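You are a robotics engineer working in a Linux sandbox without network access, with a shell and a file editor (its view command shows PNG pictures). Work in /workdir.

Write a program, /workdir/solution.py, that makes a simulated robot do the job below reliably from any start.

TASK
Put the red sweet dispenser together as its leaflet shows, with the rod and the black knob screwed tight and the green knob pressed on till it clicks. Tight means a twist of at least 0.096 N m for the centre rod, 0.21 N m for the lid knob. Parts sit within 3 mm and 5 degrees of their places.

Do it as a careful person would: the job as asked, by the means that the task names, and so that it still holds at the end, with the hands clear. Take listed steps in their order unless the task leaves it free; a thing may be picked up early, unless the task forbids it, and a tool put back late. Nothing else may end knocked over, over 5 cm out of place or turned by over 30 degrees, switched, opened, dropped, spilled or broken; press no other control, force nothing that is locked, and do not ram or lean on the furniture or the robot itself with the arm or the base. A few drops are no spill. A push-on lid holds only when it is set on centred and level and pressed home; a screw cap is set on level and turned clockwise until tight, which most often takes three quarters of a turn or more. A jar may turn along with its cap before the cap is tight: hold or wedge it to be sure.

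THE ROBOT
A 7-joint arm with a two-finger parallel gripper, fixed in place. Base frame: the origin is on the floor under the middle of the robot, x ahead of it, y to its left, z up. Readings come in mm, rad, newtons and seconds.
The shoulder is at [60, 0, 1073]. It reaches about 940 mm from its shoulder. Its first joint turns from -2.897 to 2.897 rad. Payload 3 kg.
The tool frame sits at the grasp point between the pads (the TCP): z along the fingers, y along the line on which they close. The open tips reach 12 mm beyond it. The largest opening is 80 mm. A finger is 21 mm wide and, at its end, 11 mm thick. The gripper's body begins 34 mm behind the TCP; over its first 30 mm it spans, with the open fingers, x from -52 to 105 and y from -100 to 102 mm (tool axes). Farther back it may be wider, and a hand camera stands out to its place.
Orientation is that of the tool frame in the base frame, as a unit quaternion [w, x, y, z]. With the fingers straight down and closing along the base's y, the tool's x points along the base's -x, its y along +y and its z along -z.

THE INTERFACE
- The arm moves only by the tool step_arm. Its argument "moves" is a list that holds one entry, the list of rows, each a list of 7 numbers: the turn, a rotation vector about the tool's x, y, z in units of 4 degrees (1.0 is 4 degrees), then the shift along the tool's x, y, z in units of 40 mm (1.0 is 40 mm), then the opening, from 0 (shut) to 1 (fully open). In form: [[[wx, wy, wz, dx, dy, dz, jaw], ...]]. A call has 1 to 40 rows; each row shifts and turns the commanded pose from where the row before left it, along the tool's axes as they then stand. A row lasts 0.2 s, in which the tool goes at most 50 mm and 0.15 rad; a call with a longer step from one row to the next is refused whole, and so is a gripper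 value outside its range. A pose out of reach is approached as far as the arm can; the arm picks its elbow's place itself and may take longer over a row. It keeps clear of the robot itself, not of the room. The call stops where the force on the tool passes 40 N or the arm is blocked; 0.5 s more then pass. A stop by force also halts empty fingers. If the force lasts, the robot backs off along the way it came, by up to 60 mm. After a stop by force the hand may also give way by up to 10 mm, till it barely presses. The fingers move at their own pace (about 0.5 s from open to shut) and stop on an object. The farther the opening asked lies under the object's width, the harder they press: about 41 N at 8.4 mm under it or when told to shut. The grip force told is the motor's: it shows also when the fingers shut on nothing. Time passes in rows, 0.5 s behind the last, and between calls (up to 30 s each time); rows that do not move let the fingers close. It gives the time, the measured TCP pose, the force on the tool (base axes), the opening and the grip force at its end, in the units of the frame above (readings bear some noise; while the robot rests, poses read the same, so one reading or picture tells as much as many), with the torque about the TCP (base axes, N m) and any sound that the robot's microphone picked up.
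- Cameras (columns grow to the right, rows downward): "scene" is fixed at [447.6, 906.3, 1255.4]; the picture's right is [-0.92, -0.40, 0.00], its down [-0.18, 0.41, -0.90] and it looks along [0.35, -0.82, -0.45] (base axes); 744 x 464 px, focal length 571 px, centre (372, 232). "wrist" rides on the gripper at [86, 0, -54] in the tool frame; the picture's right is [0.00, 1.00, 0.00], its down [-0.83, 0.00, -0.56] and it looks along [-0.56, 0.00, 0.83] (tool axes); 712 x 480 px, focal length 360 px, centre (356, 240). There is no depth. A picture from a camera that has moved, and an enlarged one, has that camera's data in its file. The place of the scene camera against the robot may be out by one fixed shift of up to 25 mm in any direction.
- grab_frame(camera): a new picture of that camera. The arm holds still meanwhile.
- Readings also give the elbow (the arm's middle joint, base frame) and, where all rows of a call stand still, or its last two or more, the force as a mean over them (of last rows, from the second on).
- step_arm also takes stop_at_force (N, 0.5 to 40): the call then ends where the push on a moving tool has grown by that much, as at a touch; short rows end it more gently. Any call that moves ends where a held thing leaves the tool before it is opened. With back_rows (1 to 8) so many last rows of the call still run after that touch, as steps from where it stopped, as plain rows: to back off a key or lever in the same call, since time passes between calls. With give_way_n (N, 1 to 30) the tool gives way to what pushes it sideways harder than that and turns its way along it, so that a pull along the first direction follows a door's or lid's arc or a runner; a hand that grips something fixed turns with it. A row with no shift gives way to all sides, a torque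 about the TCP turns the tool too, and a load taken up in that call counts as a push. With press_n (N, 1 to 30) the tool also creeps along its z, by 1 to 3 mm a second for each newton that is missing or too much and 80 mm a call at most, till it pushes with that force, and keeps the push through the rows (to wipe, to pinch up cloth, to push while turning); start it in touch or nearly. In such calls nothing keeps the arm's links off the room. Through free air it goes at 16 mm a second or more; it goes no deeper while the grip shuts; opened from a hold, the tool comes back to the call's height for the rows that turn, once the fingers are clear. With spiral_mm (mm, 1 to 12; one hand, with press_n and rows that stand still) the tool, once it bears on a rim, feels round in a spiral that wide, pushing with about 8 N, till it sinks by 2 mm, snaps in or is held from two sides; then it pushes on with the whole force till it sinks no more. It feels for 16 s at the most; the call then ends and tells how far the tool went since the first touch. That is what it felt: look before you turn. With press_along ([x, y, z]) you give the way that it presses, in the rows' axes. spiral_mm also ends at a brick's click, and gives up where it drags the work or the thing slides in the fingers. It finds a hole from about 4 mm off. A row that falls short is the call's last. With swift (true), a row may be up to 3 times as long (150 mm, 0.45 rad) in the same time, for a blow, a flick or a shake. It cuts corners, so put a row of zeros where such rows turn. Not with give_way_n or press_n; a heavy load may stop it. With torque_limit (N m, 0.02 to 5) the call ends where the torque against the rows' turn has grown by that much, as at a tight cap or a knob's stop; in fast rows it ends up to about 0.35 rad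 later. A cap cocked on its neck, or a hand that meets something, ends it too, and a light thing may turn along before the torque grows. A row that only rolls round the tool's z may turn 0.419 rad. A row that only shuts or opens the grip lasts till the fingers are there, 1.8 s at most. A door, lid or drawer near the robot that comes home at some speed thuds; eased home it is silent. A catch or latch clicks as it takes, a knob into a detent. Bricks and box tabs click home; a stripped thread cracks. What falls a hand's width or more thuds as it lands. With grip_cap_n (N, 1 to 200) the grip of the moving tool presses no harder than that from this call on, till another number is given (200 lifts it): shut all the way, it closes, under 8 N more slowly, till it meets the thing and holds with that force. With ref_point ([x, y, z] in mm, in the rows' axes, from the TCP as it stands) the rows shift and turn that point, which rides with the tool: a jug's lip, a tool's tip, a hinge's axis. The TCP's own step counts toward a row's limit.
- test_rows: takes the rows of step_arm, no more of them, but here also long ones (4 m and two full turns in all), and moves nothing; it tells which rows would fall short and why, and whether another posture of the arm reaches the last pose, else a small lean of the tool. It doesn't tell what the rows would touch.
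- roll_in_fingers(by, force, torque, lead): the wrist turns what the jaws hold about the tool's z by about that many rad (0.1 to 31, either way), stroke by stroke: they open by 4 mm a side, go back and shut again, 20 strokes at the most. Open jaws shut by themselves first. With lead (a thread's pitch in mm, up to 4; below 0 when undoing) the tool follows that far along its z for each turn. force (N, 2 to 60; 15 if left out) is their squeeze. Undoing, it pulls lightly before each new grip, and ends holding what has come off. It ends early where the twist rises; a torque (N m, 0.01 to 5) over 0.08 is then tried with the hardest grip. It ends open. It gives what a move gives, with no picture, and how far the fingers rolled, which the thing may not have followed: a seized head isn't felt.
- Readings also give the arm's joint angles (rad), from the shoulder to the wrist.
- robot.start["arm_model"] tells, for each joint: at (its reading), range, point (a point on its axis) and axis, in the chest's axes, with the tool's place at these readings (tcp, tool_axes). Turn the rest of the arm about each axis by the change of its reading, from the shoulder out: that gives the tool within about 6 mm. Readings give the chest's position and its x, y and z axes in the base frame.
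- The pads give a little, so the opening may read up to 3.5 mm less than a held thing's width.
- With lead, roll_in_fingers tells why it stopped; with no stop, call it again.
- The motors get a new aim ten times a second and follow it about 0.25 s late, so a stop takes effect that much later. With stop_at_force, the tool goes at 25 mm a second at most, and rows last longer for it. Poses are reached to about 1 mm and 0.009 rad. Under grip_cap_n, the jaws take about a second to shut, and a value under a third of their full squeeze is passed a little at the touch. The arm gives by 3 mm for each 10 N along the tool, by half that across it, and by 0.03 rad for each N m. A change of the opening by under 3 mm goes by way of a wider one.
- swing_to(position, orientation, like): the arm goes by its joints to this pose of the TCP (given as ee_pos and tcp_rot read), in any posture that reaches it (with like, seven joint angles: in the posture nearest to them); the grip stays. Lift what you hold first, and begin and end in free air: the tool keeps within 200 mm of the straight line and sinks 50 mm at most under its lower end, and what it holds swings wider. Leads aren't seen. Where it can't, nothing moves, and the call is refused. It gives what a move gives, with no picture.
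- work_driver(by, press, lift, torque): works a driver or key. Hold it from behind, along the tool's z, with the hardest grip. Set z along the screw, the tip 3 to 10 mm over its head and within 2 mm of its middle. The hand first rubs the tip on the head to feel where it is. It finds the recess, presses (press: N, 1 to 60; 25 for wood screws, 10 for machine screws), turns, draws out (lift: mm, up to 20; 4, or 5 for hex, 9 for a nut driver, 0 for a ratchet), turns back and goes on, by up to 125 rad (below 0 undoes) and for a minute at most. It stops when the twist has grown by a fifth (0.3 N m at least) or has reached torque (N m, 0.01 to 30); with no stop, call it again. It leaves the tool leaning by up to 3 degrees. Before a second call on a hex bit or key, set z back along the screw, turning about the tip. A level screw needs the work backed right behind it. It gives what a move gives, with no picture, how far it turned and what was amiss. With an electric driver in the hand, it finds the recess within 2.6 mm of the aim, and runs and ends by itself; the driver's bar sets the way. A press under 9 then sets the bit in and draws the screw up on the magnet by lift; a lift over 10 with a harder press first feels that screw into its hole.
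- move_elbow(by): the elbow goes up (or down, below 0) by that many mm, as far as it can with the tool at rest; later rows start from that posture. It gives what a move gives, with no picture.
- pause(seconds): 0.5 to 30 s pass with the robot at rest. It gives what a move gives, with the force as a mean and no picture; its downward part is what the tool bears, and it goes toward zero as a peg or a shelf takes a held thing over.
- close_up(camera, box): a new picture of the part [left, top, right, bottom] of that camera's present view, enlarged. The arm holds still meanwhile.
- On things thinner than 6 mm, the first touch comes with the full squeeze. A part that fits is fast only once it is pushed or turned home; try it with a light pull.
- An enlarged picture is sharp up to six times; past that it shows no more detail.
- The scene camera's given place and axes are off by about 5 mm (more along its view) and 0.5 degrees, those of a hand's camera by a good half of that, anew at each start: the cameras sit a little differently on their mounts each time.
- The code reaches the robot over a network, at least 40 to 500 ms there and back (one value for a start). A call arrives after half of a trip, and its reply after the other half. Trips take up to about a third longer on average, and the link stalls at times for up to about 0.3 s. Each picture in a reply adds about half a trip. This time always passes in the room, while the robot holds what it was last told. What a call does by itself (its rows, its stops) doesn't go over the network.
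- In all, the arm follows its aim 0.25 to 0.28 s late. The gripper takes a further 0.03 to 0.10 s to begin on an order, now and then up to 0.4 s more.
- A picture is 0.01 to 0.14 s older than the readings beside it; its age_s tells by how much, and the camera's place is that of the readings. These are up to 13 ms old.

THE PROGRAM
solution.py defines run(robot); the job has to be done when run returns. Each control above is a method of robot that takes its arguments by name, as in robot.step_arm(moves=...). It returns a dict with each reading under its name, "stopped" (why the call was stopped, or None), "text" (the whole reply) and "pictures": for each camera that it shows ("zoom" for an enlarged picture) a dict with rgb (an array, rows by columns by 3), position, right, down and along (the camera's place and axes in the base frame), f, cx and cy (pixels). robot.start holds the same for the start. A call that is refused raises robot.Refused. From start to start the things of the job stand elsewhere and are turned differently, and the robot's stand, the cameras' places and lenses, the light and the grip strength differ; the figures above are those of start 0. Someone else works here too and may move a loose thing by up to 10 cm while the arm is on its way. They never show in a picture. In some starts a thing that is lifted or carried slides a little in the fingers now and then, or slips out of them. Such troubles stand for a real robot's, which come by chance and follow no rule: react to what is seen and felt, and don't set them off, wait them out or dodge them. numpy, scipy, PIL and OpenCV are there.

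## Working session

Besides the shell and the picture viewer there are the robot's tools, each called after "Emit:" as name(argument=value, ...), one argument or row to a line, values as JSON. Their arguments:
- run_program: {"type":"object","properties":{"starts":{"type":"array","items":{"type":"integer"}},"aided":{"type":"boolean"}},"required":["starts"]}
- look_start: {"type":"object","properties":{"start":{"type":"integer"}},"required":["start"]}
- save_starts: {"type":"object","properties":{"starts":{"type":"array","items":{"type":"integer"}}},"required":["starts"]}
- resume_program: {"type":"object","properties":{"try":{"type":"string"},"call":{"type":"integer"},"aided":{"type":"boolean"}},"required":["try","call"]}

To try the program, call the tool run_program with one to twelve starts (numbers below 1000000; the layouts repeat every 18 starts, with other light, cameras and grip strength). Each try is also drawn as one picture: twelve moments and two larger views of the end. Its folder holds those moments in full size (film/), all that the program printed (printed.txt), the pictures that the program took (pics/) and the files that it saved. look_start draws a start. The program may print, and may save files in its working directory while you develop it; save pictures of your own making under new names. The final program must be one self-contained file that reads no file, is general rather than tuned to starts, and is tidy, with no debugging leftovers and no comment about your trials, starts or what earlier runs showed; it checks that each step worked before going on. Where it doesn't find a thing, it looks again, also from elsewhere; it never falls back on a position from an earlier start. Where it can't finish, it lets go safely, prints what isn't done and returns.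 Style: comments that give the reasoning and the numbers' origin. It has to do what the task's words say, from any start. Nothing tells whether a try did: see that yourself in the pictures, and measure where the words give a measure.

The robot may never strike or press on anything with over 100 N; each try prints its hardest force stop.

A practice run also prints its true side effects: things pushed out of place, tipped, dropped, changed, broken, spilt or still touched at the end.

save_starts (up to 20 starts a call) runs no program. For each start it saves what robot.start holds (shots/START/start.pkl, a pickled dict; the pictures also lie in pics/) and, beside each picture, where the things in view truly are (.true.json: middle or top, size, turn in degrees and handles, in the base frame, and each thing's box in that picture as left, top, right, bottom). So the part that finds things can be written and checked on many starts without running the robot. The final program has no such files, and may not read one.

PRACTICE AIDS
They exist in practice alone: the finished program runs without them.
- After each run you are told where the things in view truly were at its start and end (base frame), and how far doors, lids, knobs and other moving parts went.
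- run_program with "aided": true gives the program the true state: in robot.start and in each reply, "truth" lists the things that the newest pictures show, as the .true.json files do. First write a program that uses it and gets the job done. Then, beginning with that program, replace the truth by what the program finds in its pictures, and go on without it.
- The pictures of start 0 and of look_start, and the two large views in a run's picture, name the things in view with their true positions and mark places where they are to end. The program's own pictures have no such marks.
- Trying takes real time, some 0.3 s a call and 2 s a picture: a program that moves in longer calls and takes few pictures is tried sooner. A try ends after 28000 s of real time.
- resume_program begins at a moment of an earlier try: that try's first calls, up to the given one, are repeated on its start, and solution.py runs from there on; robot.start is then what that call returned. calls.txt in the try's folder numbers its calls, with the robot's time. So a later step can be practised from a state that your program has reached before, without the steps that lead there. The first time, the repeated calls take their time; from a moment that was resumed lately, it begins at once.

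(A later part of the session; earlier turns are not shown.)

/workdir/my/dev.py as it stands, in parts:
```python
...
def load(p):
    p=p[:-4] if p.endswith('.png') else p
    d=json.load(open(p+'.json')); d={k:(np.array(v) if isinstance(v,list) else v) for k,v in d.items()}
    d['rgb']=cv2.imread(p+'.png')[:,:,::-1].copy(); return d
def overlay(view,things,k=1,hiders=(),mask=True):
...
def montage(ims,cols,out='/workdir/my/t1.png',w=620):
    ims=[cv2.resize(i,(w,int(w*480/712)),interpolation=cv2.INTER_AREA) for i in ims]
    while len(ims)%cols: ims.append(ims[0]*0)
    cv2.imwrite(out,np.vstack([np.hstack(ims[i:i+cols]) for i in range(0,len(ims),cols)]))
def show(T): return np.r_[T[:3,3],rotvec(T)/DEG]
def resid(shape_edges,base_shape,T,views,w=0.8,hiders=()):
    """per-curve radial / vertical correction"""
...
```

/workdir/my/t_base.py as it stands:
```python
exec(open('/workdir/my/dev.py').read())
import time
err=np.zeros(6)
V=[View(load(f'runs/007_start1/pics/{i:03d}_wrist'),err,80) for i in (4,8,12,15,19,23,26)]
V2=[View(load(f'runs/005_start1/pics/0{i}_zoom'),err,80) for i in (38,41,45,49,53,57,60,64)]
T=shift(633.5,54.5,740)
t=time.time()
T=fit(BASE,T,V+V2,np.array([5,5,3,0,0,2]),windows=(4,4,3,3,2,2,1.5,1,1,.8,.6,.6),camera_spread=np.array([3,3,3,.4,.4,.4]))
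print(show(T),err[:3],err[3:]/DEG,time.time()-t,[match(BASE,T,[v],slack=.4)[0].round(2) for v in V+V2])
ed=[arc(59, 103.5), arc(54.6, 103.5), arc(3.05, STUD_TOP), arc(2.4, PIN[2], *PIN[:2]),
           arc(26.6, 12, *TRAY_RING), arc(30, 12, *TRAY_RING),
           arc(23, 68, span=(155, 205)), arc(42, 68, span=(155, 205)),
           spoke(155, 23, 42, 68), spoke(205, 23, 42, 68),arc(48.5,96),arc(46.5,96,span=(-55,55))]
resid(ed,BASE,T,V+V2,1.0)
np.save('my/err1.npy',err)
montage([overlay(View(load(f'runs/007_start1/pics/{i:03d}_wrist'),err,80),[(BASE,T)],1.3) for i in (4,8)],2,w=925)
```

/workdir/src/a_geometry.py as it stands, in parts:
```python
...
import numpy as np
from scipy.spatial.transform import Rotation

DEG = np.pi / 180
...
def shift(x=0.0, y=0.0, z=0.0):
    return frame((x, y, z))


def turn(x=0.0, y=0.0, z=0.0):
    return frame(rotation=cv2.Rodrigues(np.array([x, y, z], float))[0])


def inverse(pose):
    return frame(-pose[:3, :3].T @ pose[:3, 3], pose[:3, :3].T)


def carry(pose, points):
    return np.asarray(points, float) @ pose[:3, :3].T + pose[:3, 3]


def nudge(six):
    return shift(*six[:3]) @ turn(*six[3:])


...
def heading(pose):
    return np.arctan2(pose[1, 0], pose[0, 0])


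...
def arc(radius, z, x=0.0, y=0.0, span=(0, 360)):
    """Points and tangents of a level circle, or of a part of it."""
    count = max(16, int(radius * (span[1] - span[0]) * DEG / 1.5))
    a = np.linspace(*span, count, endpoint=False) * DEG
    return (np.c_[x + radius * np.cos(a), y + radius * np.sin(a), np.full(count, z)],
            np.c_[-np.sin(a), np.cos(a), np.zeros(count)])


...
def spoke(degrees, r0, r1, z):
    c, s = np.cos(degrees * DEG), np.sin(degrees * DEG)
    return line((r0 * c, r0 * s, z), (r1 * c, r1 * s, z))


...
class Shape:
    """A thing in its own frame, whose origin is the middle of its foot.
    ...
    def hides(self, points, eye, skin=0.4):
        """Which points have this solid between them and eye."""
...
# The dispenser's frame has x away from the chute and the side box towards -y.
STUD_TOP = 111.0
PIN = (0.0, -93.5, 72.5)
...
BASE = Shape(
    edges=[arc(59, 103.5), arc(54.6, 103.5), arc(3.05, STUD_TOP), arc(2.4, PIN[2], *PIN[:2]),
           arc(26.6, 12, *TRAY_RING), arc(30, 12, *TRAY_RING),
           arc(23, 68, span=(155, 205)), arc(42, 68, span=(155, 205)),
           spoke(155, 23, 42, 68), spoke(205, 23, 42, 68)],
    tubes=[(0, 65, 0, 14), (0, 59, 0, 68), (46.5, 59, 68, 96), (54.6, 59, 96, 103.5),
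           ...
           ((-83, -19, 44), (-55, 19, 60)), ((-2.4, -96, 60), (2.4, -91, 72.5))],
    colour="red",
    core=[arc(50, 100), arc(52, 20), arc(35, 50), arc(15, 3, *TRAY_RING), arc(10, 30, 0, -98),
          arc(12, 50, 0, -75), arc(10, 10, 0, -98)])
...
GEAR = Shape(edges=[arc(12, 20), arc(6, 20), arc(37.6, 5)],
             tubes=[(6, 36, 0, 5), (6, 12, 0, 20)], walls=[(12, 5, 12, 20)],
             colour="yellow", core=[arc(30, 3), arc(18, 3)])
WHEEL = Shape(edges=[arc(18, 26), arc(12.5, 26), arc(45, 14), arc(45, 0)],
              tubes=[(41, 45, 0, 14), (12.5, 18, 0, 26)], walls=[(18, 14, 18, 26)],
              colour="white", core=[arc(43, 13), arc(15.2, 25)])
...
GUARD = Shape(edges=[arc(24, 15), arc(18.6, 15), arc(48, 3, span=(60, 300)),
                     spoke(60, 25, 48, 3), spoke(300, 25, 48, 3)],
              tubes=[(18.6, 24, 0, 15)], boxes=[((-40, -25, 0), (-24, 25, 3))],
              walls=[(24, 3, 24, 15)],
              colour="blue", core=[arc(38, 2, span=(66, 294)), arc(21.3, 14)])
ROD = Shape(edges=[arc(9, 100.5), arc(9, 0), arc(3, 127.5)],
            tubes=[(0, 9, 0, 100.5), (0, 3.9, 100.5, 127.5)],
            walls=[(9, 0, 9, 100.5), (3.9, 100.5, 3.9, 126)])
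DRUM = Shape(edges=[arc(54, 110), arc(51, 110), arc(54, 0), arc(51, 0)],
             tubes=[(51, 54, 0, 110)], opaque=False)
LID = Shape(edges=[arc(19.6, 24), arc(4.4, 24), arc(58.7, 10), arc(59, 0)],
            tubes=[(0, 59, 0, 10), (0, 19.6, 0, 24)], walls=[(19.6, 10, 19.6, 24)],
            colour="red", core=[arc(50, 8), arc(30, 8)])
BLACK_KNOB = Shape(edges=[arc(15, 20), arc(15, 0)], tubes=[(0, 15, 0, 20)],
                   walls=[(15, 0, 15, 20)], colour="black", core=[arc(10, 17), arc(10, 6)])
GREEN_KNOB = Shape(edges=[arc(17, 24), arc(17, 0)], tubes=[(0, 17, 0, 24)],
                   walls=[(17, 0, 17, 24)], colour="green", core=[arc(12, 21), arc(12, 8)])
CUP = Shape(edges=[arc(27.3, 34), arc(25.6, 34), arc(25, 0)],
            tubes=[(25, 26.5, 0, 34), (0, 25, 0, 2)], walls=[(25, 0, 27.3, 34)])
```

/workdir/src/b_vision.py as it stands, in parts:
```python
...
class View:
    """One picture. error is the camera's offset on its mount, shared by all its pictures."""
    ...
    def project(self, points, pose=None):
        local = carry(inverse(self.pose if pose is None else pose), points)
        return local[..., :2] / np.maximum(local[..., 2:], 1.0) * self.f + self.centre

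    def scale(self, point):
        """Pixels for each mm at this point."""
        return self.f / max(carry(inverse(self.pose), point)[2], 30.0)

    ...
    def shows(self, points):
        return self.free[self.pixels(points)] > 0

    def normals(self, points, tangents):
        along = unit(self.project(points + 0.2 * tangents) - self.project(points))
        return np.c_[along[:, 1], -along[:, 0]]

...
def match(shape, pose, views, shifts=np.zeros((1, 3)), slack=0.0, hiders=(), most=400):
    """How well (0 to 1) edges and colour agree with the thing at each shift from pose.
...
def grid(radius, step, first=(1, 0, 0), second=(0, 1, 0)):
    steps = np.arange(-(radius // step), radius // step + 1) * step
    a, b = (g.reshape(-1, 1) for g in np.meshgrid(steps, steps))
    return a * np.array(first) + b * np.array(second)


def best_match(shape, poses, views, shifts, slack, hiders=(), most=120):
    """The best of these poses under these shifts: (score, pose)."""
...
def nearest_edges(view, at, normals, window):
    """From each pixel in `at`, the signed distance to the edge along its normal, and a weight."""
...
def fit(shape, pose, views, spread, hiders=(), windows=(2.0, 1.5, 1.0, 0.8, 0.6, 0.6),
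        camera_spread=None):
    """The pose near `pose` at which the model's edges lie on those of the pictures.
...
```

View /workdir/my/t1.png

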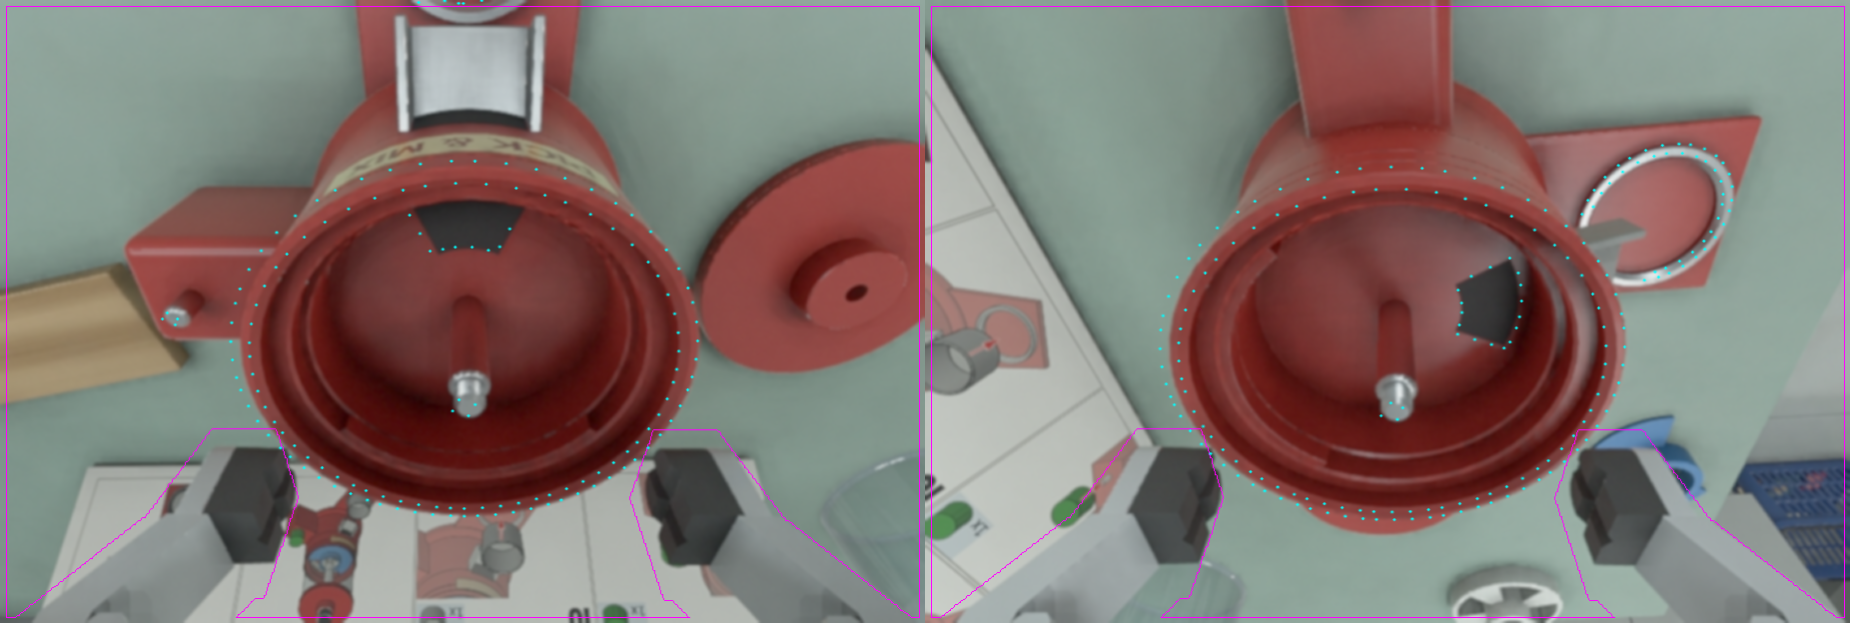

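```bash
cd /workdir; cat >> src/b_vision.py <<'E'
CAMERA_SPREAD = np.array([3, 3, 3, 0.4, 0.4, 0.4])      # mm and degrees, from the data sheet


def calibrate(site, views):
    """Fits the dispenser's pose and the camera's offset on its mount to the same pictures.

    The rim has several edges close together, which a fit from afar would mix
    up. So each picture is first matched by itself, and the offset that explains
    their disagreement is the start for the common fit.
    """
    error = views[0].error
    marks = BASE.points[::15]
    seen = []
    for view in views:
        score, pose = best_match(BASE, [site], [view], grid(9, 0.75), 0.4, most=300)
        pose = fit(BASE, pose, [view], np.array([2, 2, 2, 0, 0, 1.5]), windows=(1.5, 1.2, 1, 0.8))
        shown = marks[view.shows(carry(pose, marks))]
        seen.append((view, shown, view.project(carry(pose, shown))))
    sigma = np.r_[5, 5, 2, 1e-3, 1e-3, 2, CAMERA_SPREAD] * np.tile([1, 1, 1, DEG, DEG, DEG], 2)

    def misses(x):
        return np.concatenate([x / sigma] + [
            (view.project(carry(site @ nudge(x[:6]), shown), view.given @ nudge(x[6:])) - at).ravel()
            for view, shown, at in seen])

    x = least_squares(misses, np.r_[np.zeros(6), error], x_scale=sigma, loss="soft_l1").x
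    error[:] = x[6:]
    site = shift(*carry(site, x[:3])) @ turn(z=heading(site) + x[5])
    return fit(BASE, site, views, np.array([3, 3, 2, 0, 0, 1]), camera_spread=CAMERA_SPREAD,
               windows=(1.2, 1.0, 0.8, 0.8, 0.6, 0.6))


E
sed -i 's/^from scipy.spatial.transform import Rotation/from scipy.optimize import least_squares\n&/' src/a_geometry.py
sed -i 's/^T=fit(BASE,T,V+V2.*/T=calibrate(T,V+V2)/; s/\[0\].round(2) for v in V+V2\])/[0].round(2).item() for v in V+V2])/' my/t_base.py; python3 my/t_base.py
```

```text
[633.42  54.61 738.84   0.     0.    -0.01] [-1.97 -0.76 -1.22] [ 0.02 -0.04 -0.1 ] 4.292925119400024 [0.8, 0.81, 0.79, 0.84, 0.88, 0.85, 0.8, 0.86, 0.89, 0.82, 0.84, 0.91, 0.9, 0.82, 0.69]
  curve [ 59.    0.  103.5] dr,dz,dx,dy [-0.09  0.29 -0.01 -0.02] mad 0.22 w 0.98 3658
  curve [ 54.6   0.  103.5] dr,dz,dx,dy [-0.05 -0.87  0.03 -0.07] mad 0.19 w 0.91 3413
  curve [  3.05   0.   111.  ] dr,dz,dx,dy [-0.04  0.31  0.03 -0.09] mad 0.21 w 0.96 240
  curve [  2.4 -93.5  72.5] dr,dz,dx,dy [ 0.16  0.08 -0.15  0.06] mad 0.49 w 0.94 154
  curve [-82.4   0.   12. ] dr,dz,dx,dy [-0.09 -1.06 -0.28  0.15] mad 0.63 w 0.88 837
  curve [-79.   0.  12.] dr,dz,dx,dy [0.41 1.65 0.21 0.03] mad 0.23 w 0.98 949
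  curve [-20.85   9.72  68.  ] dr,dz,dx,dy [-0.39 -1.14  0.35 -0.06] mad 0.36 w 0.75 224
  curve [-38.06  17.75  68.  ] dr,dz,dx,dy [-0.06 -0.15  0.07  0.04] mad 0.43 w 0.92 251
  curve [-21.56  10.05  68.  ] dr,dz,dx,dy [-0.07 -1.04 -0.03 -0.07] mad 0.19 w 0.99 150
  curve [-21.56 -10.05  68.  ] dr,dz,dx,dy [ 0.07 -0.85 -0.02  0.06] mad 0.20 w 0.99 149
  curve [48.5  0.  96. ] dr,dz,dx,dy [ 0.28 -0.34  0.04 -0.03] mad 0.25 w 0.91 3000
  curve [ 26.67 -38.09  96.  ] dr,dz,dx,dy [-0.04  0.24  0.19 -0.06] mad 0.57 w 0.92 885
```

View /workdir/my/t1.png

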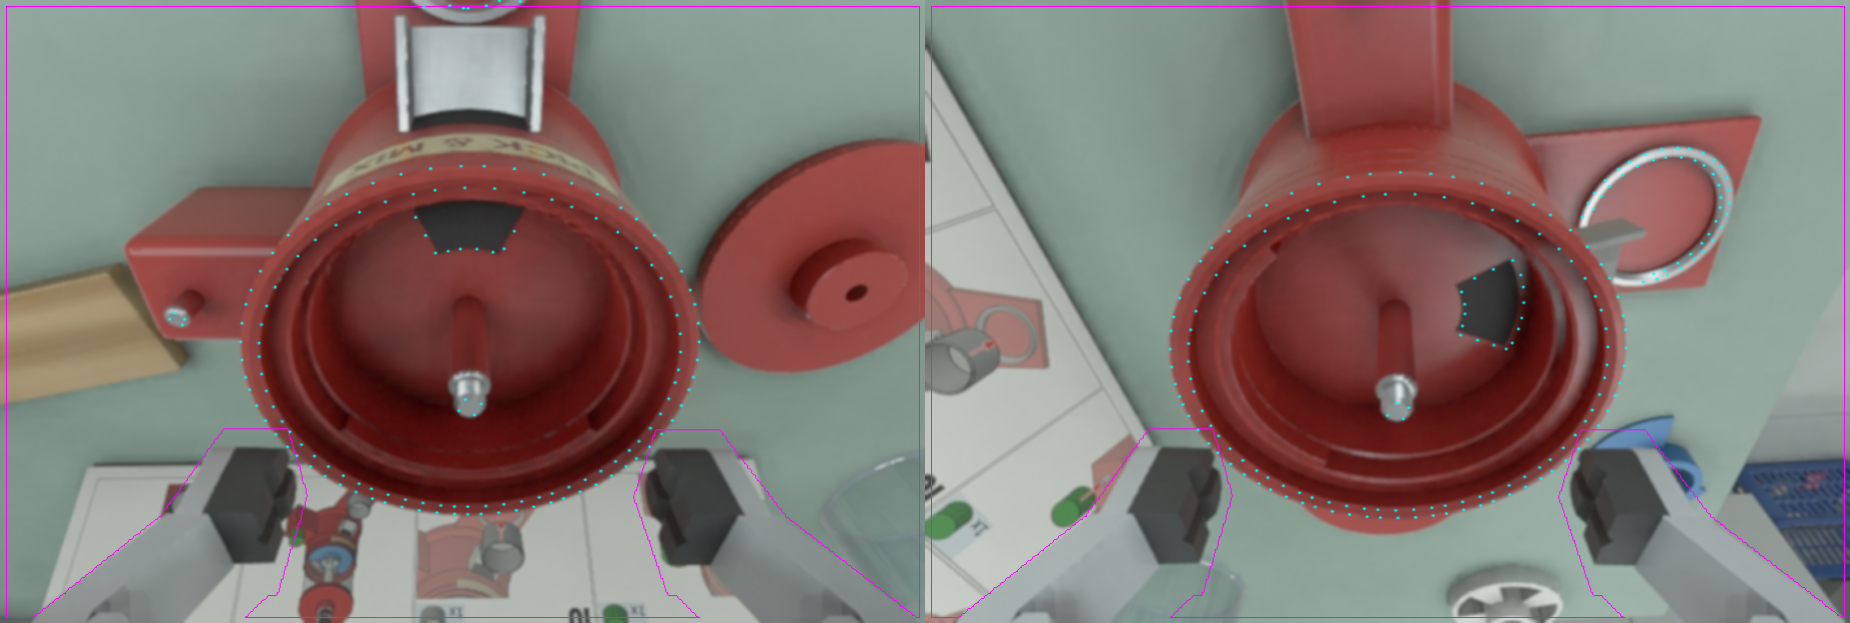

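```bash
cd /workdir; cat > my/t_base2.py <<'E'
exec(open('/workdir/my/dev.py').read())
err=np.load('my/err1.npy')
V=[View(load(f'runs/007_start1/pics/{i:03d}_wrist'),err,80) for i in (4,8,12,15,19,23,26)]
V+=[View(load(f'runs/005_start1/pics/0{i}_zoom'),err,80) for i in (38,41,45,49,53,57,60,64)]
V+=[View(load(f'runs/004_start1/pics/0{i}_zoom'),err,80) for i in (19,22,26,30)]
T=shift(633.42,54.6,738.9)
names=['rim','rimtopin','rimin','stud','pin','ringin','ringout','o_in','o_out','groove']
P=np.array([[59,103.8],[56,103.8],[54.5,102.4],[3.0,111.2],[2.5,72.5],[26.6,13.3],[30.3,13.3],[23,67.2],[42,67.2],[48.8,95.7]])
C={'pin':(0,-93.5),'ringin':(-109,0),'ringout':(-109,0)}
off=np.zeros(3)
def curve(i,r,z,off): 
    n=names[i]; c=np.array(C.get(n,(0,0)),float)
    if n=='pin': c[1]+=off[0]
    if n[:4]=='ring': c[0]+=off[1]
    if n[:2]=='o_': return arc(r,z,span=(155,205))
    a=np.linspace(0,2*np.pi,max(16,int(P0[i,0]*4)),endpoint=False)
    return np.c_[c[0]+r*np.cos(a),c[1]+r*np.sin(a),0*a+z],np.c_[-np.sin(a),np.cos(a),0*a]
P0=P.copy()
x=np.r_[np.zeros(6),err,P.ravel(),0,0]
def pts(x,i): return curve(i,x[12+2*i],x[13+2*i],x[-2:])
for w in (1,.8,.7,.6,.6,.5,.5):
    err[:]=x[6:12]; TT=T@nudge(x[:6]); D=[]
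    for v in V:
        for i in range(len(names)):
            p,t=pts(x,i)
            s=np.flatnonzero(~BASE.hides(p,carry(inverse(TT),v.eye),0.8)&v.shows(carry(TT,p)))
            if len(s)<3: continue
            n=v.normals(carry(TT,p[s]),t[s]); at=v.project(carry(TT,p[s])); sc=v.scale(carry(TT,p[s]).mean(0))
            m,wt=nearest_edges(v,at,n,max(1.5,w*sc)); D.append((v,i,s,n,at+n*m[:,None],np.sqrt(wt)/sc))
    x0=x.copy()
    def f(x):
        TT=T@nudge(x[:6]); cs=[carry(TT,pts(x,i)[0]) for i in range(len(names))]; e=nudge(x[6:12])
        return np.concatenate([((v.project(cs[i][np.minimum(s,len(cs[i])-1)],v.given@e)-q)*n).sum(1)*wt for v,i,s,n,q,wt in D]+[x[3:5]*1e3*1e2,[(x[12+2*3+1]-111)*100]])
    s=least_squares(f,x,loss='cauchy',f_scale=.15,x_scale='jac',max_nfev=12); x=s.x
print(show(T@nudge(x[:6])),x[6:9],x[9:12]/DEG,x[-2:],np.median(abs(s.fun)))
k=0;R={}
for v,i,ss,n,q,wt in D: R.setdefault(i,[]).extend(s.fun[k:k+len(ss)]); k+=len(ss)
for i,n in enumerate(names): print(n,x[12+2*i:14+2*i],np.percentile(np.abs(R[i]),[50,80]))
np.save('my/err1.npy',x[6:12])
E
python3 my/t_base2.py
```

```text
[633.38  54.58 667.47   0.    -0.     0.05] [-1.9   0.08 -1.38] [ 0.22 -0.07 -0.21] [-10.86   0.02] 0.10410403399149748
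rim [ 58.85 175.4 ] [0.12 0.22]Traceback (most recent call last):
  File "/workdir/my/t_base2.py", line 38, in <module>
    for i,n in enumerate(names): print(n,x[12+2*i:14+2*i],np.percentile(np.abs(R[i]),[50,80]))
                                                                               ~^^^
KeyError: 1
```

```bash
cd /workdir; python3 - <<'E'
s=open('my/t_base2.py').read()
s=s.replace("def pts(x,i): return curve(i,x[12+2*i],x[13+2*i],x[-2:])","def pts(x,i): return curve(i,x[12+2*i],111 if i==3 else x[13+2*i],x[-2:])\n_n=nudge\ndef nb(x): return _n(np.r_[x[:3],0,0,x[5]])")
s=s.replace("nudge(x[:6])","nb(x)").replace("+[x[3:5]*1e3*1e2,[(x[12+2*3+1]-111)*100]]","+[(x-x0)*.05]").replace("x_scale='jac',","")
open('my/t_base2.py','w').write(s)
E
python3 my/t_base2.py
```

```text
[633.43  54.57 739.51   0.     0.     0.07] [-1.92 -0.03 -1.16] [ 0.2  -0.07 -0.22] [-0.15  0.07] 0.0920641979349083
rim [ 58.82 103.22] [0.12 0.23]
rimtopin [ 56.53 103.92] [0.08 0.17]
rimin [ 54.51 101.78] [0.09 0.16]
stud [  3.  111.2] [0.07 0.17]
pin [ 3.67 71.35] [0.21 0.49]
ringin [27.54 12.98] [0.09 0.18]
ringout [30.57 12.81] [0.09 0.18]Traceback (most recent call last):
  File "/workdir/my/t_base2.py", line 40, in <module>
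    for i,n in enumerate(names): print(n,x[12+2*i:14+2*i],np.percentile(np.abs(R[i]),[50,80]))
                                                                               ~^^^
KeyError: 7
```

```bash
cd /workdir; python3 - <<'E'
s=open('src/a_geometry.py').read()
a=s.index('STUD_TOP = '); b=s.index('    colour="red",\n    core=[arc(50, 100)')
s=s[:a]+'''STUD_TOP = 110.5
PIN = (0.0, -93.7, 72.0)
TRAY_RING = (-109.0, 0.0)
BASE = Shape(
    edges=[arc(58.8, 102.7), arc(56.5, 103.4), arc(54.5, 101.3), arc(48.8, 95.2),
           arc(3, STUD_TOP), arc(27.5, 12.4, *TRAY_RING), arc(30.6, 12.3, *TRAY_RING),
           arc(23, 66.5, span=(155, 205)), arc(42, 66.5, span=(155, 205)),
           spoke(155, 23, 42, 66.5), spoke(205, 23, 42, 66.5)],
    tubes=[(0, 65, 0, 14), (0, 58.8, 0, 66.5), (48.8, 58.8, 66, 95.2), (54.5, 58.8, 95, 101.6),
           (56, 58.8, 101, 103), (0, 5.5, 66, 102), (0, 3.3, 102, STUD_TOP)],
    boxes=[((-19, -114, 0), (19, -55, 60)), ((-144, -35, 0), (-55, 35, 6)),
           ((-83, -19, 44), (-55, 19, 60)), ((-3, -97, 60), (3, -90.5, 72))],
'''+s[b:]
open('src/a_geometry.py','w').write(s)
E
cat > my/t_parts.py <<'E'
exec(open('/workdir/my/dev.py').read())
err=np.zeros(6)
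V=[View(load(f'runs/007_start1/pics/{i:03d}_wrist'),err,80) for i in (4,8,12,15,19,23,26)]
for sub in ([0,1,2,4],[0,1,2,3,5],[0,1,2,4,6],range(7)):
    err[:]=0; T=calibrate(shift(631,56,740),[V[i] for i in sub]); print(sub,show(T),err[:3],err[3:]/DEG,carry(MOUNT@nudge(err)@inverse(MOUNT),[0,0,15]))
resid([arc(58.8, 102.7), arc(56.5, 103.4), arc(54.5, 101.3), arc(48.8, 95.2),arc(23, 66.5, span=(155, 205)), arc(42, 66.5, span=(155, 205)),spoke(155, 23, 42, 66.5), spoke(205, 23, 42, 66.5),arc(2.5,72,0,-93.7)],BASE,T,V)
np.save('my/err1.npy',err)
W=[View(load(f'runs/007_start1/pics/{i:03d}_wrist'),err,80) for i in (19,30,34,37,15,23)]
P='runs/004_start1/pics/'; ims=[]
for n,sh,i,c,eds in [('gear',GEAR,36,(592,-215),[arc(12,20),arc(6,20),arc(37.6,5),arc(35,5)]),('cup',CUP,41,(474,-155),[arc(27.3,34),arc(25.6,34),arc(25,0)]),
  ('guard',GUARD,59,(478,246),[arc(24,15),arc(18.6,15),arc(18.6,0),arc(48,3,span=(60,300)),spoke(60,25,48,3),spoke(300,25,48,3)]),('wheel',WHEEL,65,(565,394),[arc(18,26),arc(12.5,26),arc(45,14),arc(45,0),arc(41,14)]),
  ('lid',LID,70,(653,223),[arc(19.6,24),arc(4.4,24),arc(58.7,10),arc(59,0)]),('drum',DRUM,76,(834,360),[arc(54,110),arc(51,110),arc(54,0),arc(51,0)]),('green',GREEN_KNOB,53,(646,-322),[arc(17,24),arc(17,0)]),('black',BLACK_KNOB,53,(706,-330),[arc(15,20),arc(15,0)]),('rod',ROD,47,(712,-238),[arc(9,100.5),arc(9,0),arc(3,127.5)])]:
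    v=[View(load(P+f'{i:03d}_zoom'),err,80),View(load(P+f'{i-1:03d}_wrist'),err,80)]
    z=752 if n=='rod' else 740
    poses=[shift(*c,z)@turn(z=a*DEG) for a in (range(0,360,6) if n=='guard' else [0])]
    s,T1=best_match(sh,poses,v[:1],grid(20,1.5),1.0)
    T2=fit(sh,T1,v[:1],np.array([3,3,0,0,0,3 if n=='guard' else 0]))
    T3=fit(sh,T2,v[:1],np.array([3,3,3,3,3,3 if n=='guard' else 0]))
    print(n,round(s,2),show(T2),match(sh,T2,v[:1],slack=.4),'free',show(T3),[round(match(sh,T2,[w],slack=1.5)[0].item(),2) for w in W])
    resid(eds,sh,T2,v[:1],1.2)
    ims.append(overlay(v[0],[(sh,T2)],mask=False))
montage(ims,3)
E
python3 my/t_parts.py
```

```text
[0, 1, 2, 4] [633.51  54.6  740.53   0.     0.     0.03] [-1.86  0.38 -1.66] [ 0.26 -0.06 -0.2 ] [ 0.92 -1.85 13.81]
[0, 1, 2, 3, 5] [633.49  54.59 738.03   0.     0.    -0.1 ] [-1.55 -1.14  0.46] [ 0.21 -0.19 -0.1 ] [ 0.93 -1.85 16.34]
[0, 1, 2, 4, 6] [633.48  54.6  739.76   0.     0.     0.03] [-1.83 -0.2  -0.95] [ 0.19 -0.07 -0.2 ] [ 0.92 -1.85 14.61]
range(0, 7) [633.45  54.58 739.78   0.     0.     0.08] [-1.81 -0.16 -1.  ] [ 0.2  -0.09 -0.24] [ 0.93 -1.84 14.56]
  curve [ 58.8   0.  102.7] dr,dz,dx,dy [-0.04  0.09 -0.06 -0.01] mad 0.19 w 0.98 1685
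  curve [ 56.5   0.  103.4] dr,dz,dx,dy [ 0.02 -0.03  0.03  0.  ] mad 0.22 w 0.75 1630
  curve [ 54.5   0.  101.3] dr,dz,dx,dy [-0.02  0.02 -0.02  0.01] mad 0.11 w 0.99 1594
  curve [48.8  0.  95.2] dr,dz,dx,dy [-0.01 -0.81  0.06  0.04] mad 0.19 w 0.92 1428
  curve [-20.85   9.72  66.5 ] dr,dz,dx,dy [-0.39 -0.7   0.39 -0.15] mad 0.17 w 0.77 112
  curve [-38.06  17.75  66.5 ] dr,dz,dx,dy [ 0.09 -0.43 -0.1  -0.24] mad 0.83 w 0.88 120
  curve [-21.56  10.05  66.5 ] dr,dz,dx,dy [-0.07 -0.84 -0.03 -0.06] mad 0.11 w 0.99 77
  curve [-21.56 -10.05  66.5 ] dr,dz,dx,dy [ 0.08 -0.88 -0.04  0.08] mad 0.06 w 1.00 76
  curve [  2.5 -93.7  72. ] dr,dz,dx,dy [-0.    0.01 -0.09  0.02] mad 0.61 w 0.91 64
gear 0.84 [ 591.69 -215.68  740.      0.      0.      0.  ] [0.78] free [ 591.88 -215.69  739.69   -0.04    0.06    0.  ] [0.86, 0.88, 0.0, 0.93, 0.84, 0.0]
  curve [12.  0. 20.] dr,dz,dx,dy [-0.12 -0.04 -0.04 -0.02] mad 0.03 w 1.00 50
  curve [ 6.  0. 20.] dr,dz,dx,dy [-0.11  0.17  0.24 -0.  ] mad 0.01 w 1.00 25
  curve [37.6  0.   5. ] dr,dz,dx,dy [-0.   -0.02 -0.04 -0.01] mad 0.19 w 0.92 157
  curve [35.  0.  5.] dr,dz,dx,dy [ 0.06  0.02  0.01 -0.02] mad 0.21 w 0.59 146
cup 0.88 [ 473.78 -155.38  740.      0.      0.      0.  ] [0.88] free [ 473.33 -155.6   740.03   -0.38    0.66    0.  ] [0.85, 0.81, 0.0, 0.81, 0.81, 0.0]
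  curve [27.3  0.  34. ] dr,dz,dx,dy [-0.06 -0.06 -0.07  0.  ] mad 0.06 w 0.93 114
  curve [25.6  0.  34. ] dr,dz,dx,dy [0.07 0.25 0.3  0.08] mad 0.11 w 0.99 107
guard 0.95 [ 478.37  233.74  740.     -0.     -0.   -151.77] [0.96] free [ 478.82  233.82  739.3     0.02   -0.07 -151.72] [0.94, 0.94, 0.95, 0.41, 0.0, 0.88]
  curve [24.  0. 15.] dr,dz,dx,dy [-0.24 -0.15  0.11 -0.15] mad 0.04 w 1.00 100
  curve [18.6  0.  15. ] dr,dz,dx,dy [-0.12  0.04 -0.1  -0.02] mad 0.02 w 1.00 77
  curve [18.6  0.   0. ] dr,dz,dx,dy [-0.09 -0.08  0.14  0.01] mad 0.86 w 0.93 38
  curve [24.   41.57  3.  ] dr,dz,dx,dy [-0.15 -0.03 -0.05 -0.04] mad 0.02 w 1.00 134
  curve [12.88 22.31  3.  ] dr,dz,dx,dy [-0.04  0.02 -0.03  0.02] mad 0.02 w 1.00 15
  curve [ 12.88 -22.31   3.  ] dr,dz,dx,dy [ 0.03  0.01 -0.02 -0.01] mad 0.01 w 1.00 15
wheel 0.95 [565.14 393.66 740.     0.     0.     0.  ] [0.95] free [565.9  393.7  738.38  -0.03  -0.02   0.  ] [0.0, 0.89, 0.96, 0.0, 0.0, 0.84]
  curve [18.  0. 26.] dr,dz,dx,dy [-0.14 -0.22 -0.27  0.02] mad 0.03 w 1.00 75
  curve [12.5  0.  26. ] dr,dz,dx,dy [-0.06  0.01  0.02  0.03] mad 0.01 w 1.00 52
  curve [45.  0. 14.] dr,dz,dx,dy [-0.36 -0.24 -0.21  0.02] mad 0.03 w 1.00 188
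  curve [45.  0.  0.] dr,dz,dx,dy [-0.29 -0.05  0.03 -0.05] mad 0.30 w 0.96 78
  curve [41.  0. 14.] dr,dz,dx,dy [-0.32 -0.03  0.08  0.03] mad 0.05 w 0.76 171
lid 0.98 [652.89 223.   740.     0.     0.     0.  ] [0.94] free [653.24 222.92 738.86  -0.1    0.15   0.  ] [0.97, 0.95, 0.95, 0.71, 0.0, 0.76]
  curve [19.6  0.  24. ] dr,dz,dx,dy [-0.22 -0.2  -0.23 -0.  ] mad 0.08 w 1.00 82
  curve [ 4.4  0.  24. ] dr,dz,dx,dy [ 0.03 -0.01 -0.02 -0.06] mad 0.01 w 1.00 18
  curve [58.7  0.  10. ] dr,dz,dx,dy [-0.33 -0.29 -0.26 -0.1 ] mad 0.06 w 1.00 245
  curve [59.  0.  0.] dr,dz,dx,dy [-0.23  0.2   0.44 -0.06] mad 0.05 w 0.99 90
drum 0.85 [833.99 360.04 740.     0.     0.     0.  ] [0.71] free [834.99 359.64 738.03  -0.06   0.11   0.  ] [0.21, 0.0, 0.69, 0.2, 0.0, 0.37]
  curve [ 54.   0. 110.] dr,dz,dx,dy [-0.29 -0.49 -0.46 -0.31] mad 0.09 w 0.88 226
  curve [ 51.   0. 110.] dr,dz,dx,dy [-0.44 -0.29 -0.18 -0.32] mad 0.10 w 0.75 213
  curve [54.  0.  0.] dr,dz,dx,dy [-0.43 -0.18 -0.18 -0.35] mad 0.21 w 0.82 226
  curve [51.  0.  0.] dr,dz,dx,dy [-0.32 -0.03  0.05 -0.42] mad 0.08 w 0.74 213
green 0.96 [ 645.96 -322.26  740.      0.      0.      0.  ] [0.96] free [ 647.07 -322.69  737.41   -0.4    -1.08    0.  ] [0.0, 0.91, 0.0, 0.95, 0.85, 0.0]
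  curve [17.  0. 24.] dr,dz,dx,dy [-0.12 -0.04 -0.1   0.01] mad 0.02 w 1.00 71
  curve [17.  0.  0.] dr,dz,dx,dy [-0.09  0.12  0.39 -0.2 ] mad 0.03 w 1.00 30
black 0.83 [ 705.42 -330.18  740.      0.      0.      0.  ] [0.84] free [ 708.55 -331.13  735.31   -0.92   -2.01    0.  ] [0.0, 0.74, 0.0, 0.85, 0.7, 0.0]
  curve [15.  0. 20.] dr,dz,dx,dy [-0.14 -0.01 -0.    0.02] mad 0.02 w 0.98 62
  curve [15.  0.  0.] dr,dz,dx,dy [-0.14  0.4   0.81 -0.21] mad 0.02 w 1.00 34
rod 0.81 [ 711.48 -238.89  752.      0.      0.      0.  ] [0.79] free [ 713.22 -238.96  749.58   -0.03   -0.06    0.  ] [0.61, 0.67, 0.0, 0.7, 0.66, 0.0]
  curve [  9.    0.  100.5] dr,dz,dx,dy [-0.17 -0.22 -0.26  0.04] mad 0.06 w 0.98 32
  curve [9. 0. 0.] dr,dz,dx,dy [-0.2   0.12  0.24 -0.09] mad 0.18 w 0.95 22
  curve [  3.    0.  127.5] dr,dz,dx,dy [-0.08  0.04  0.04  0.07] mad 0.05 w 1.00 16
```

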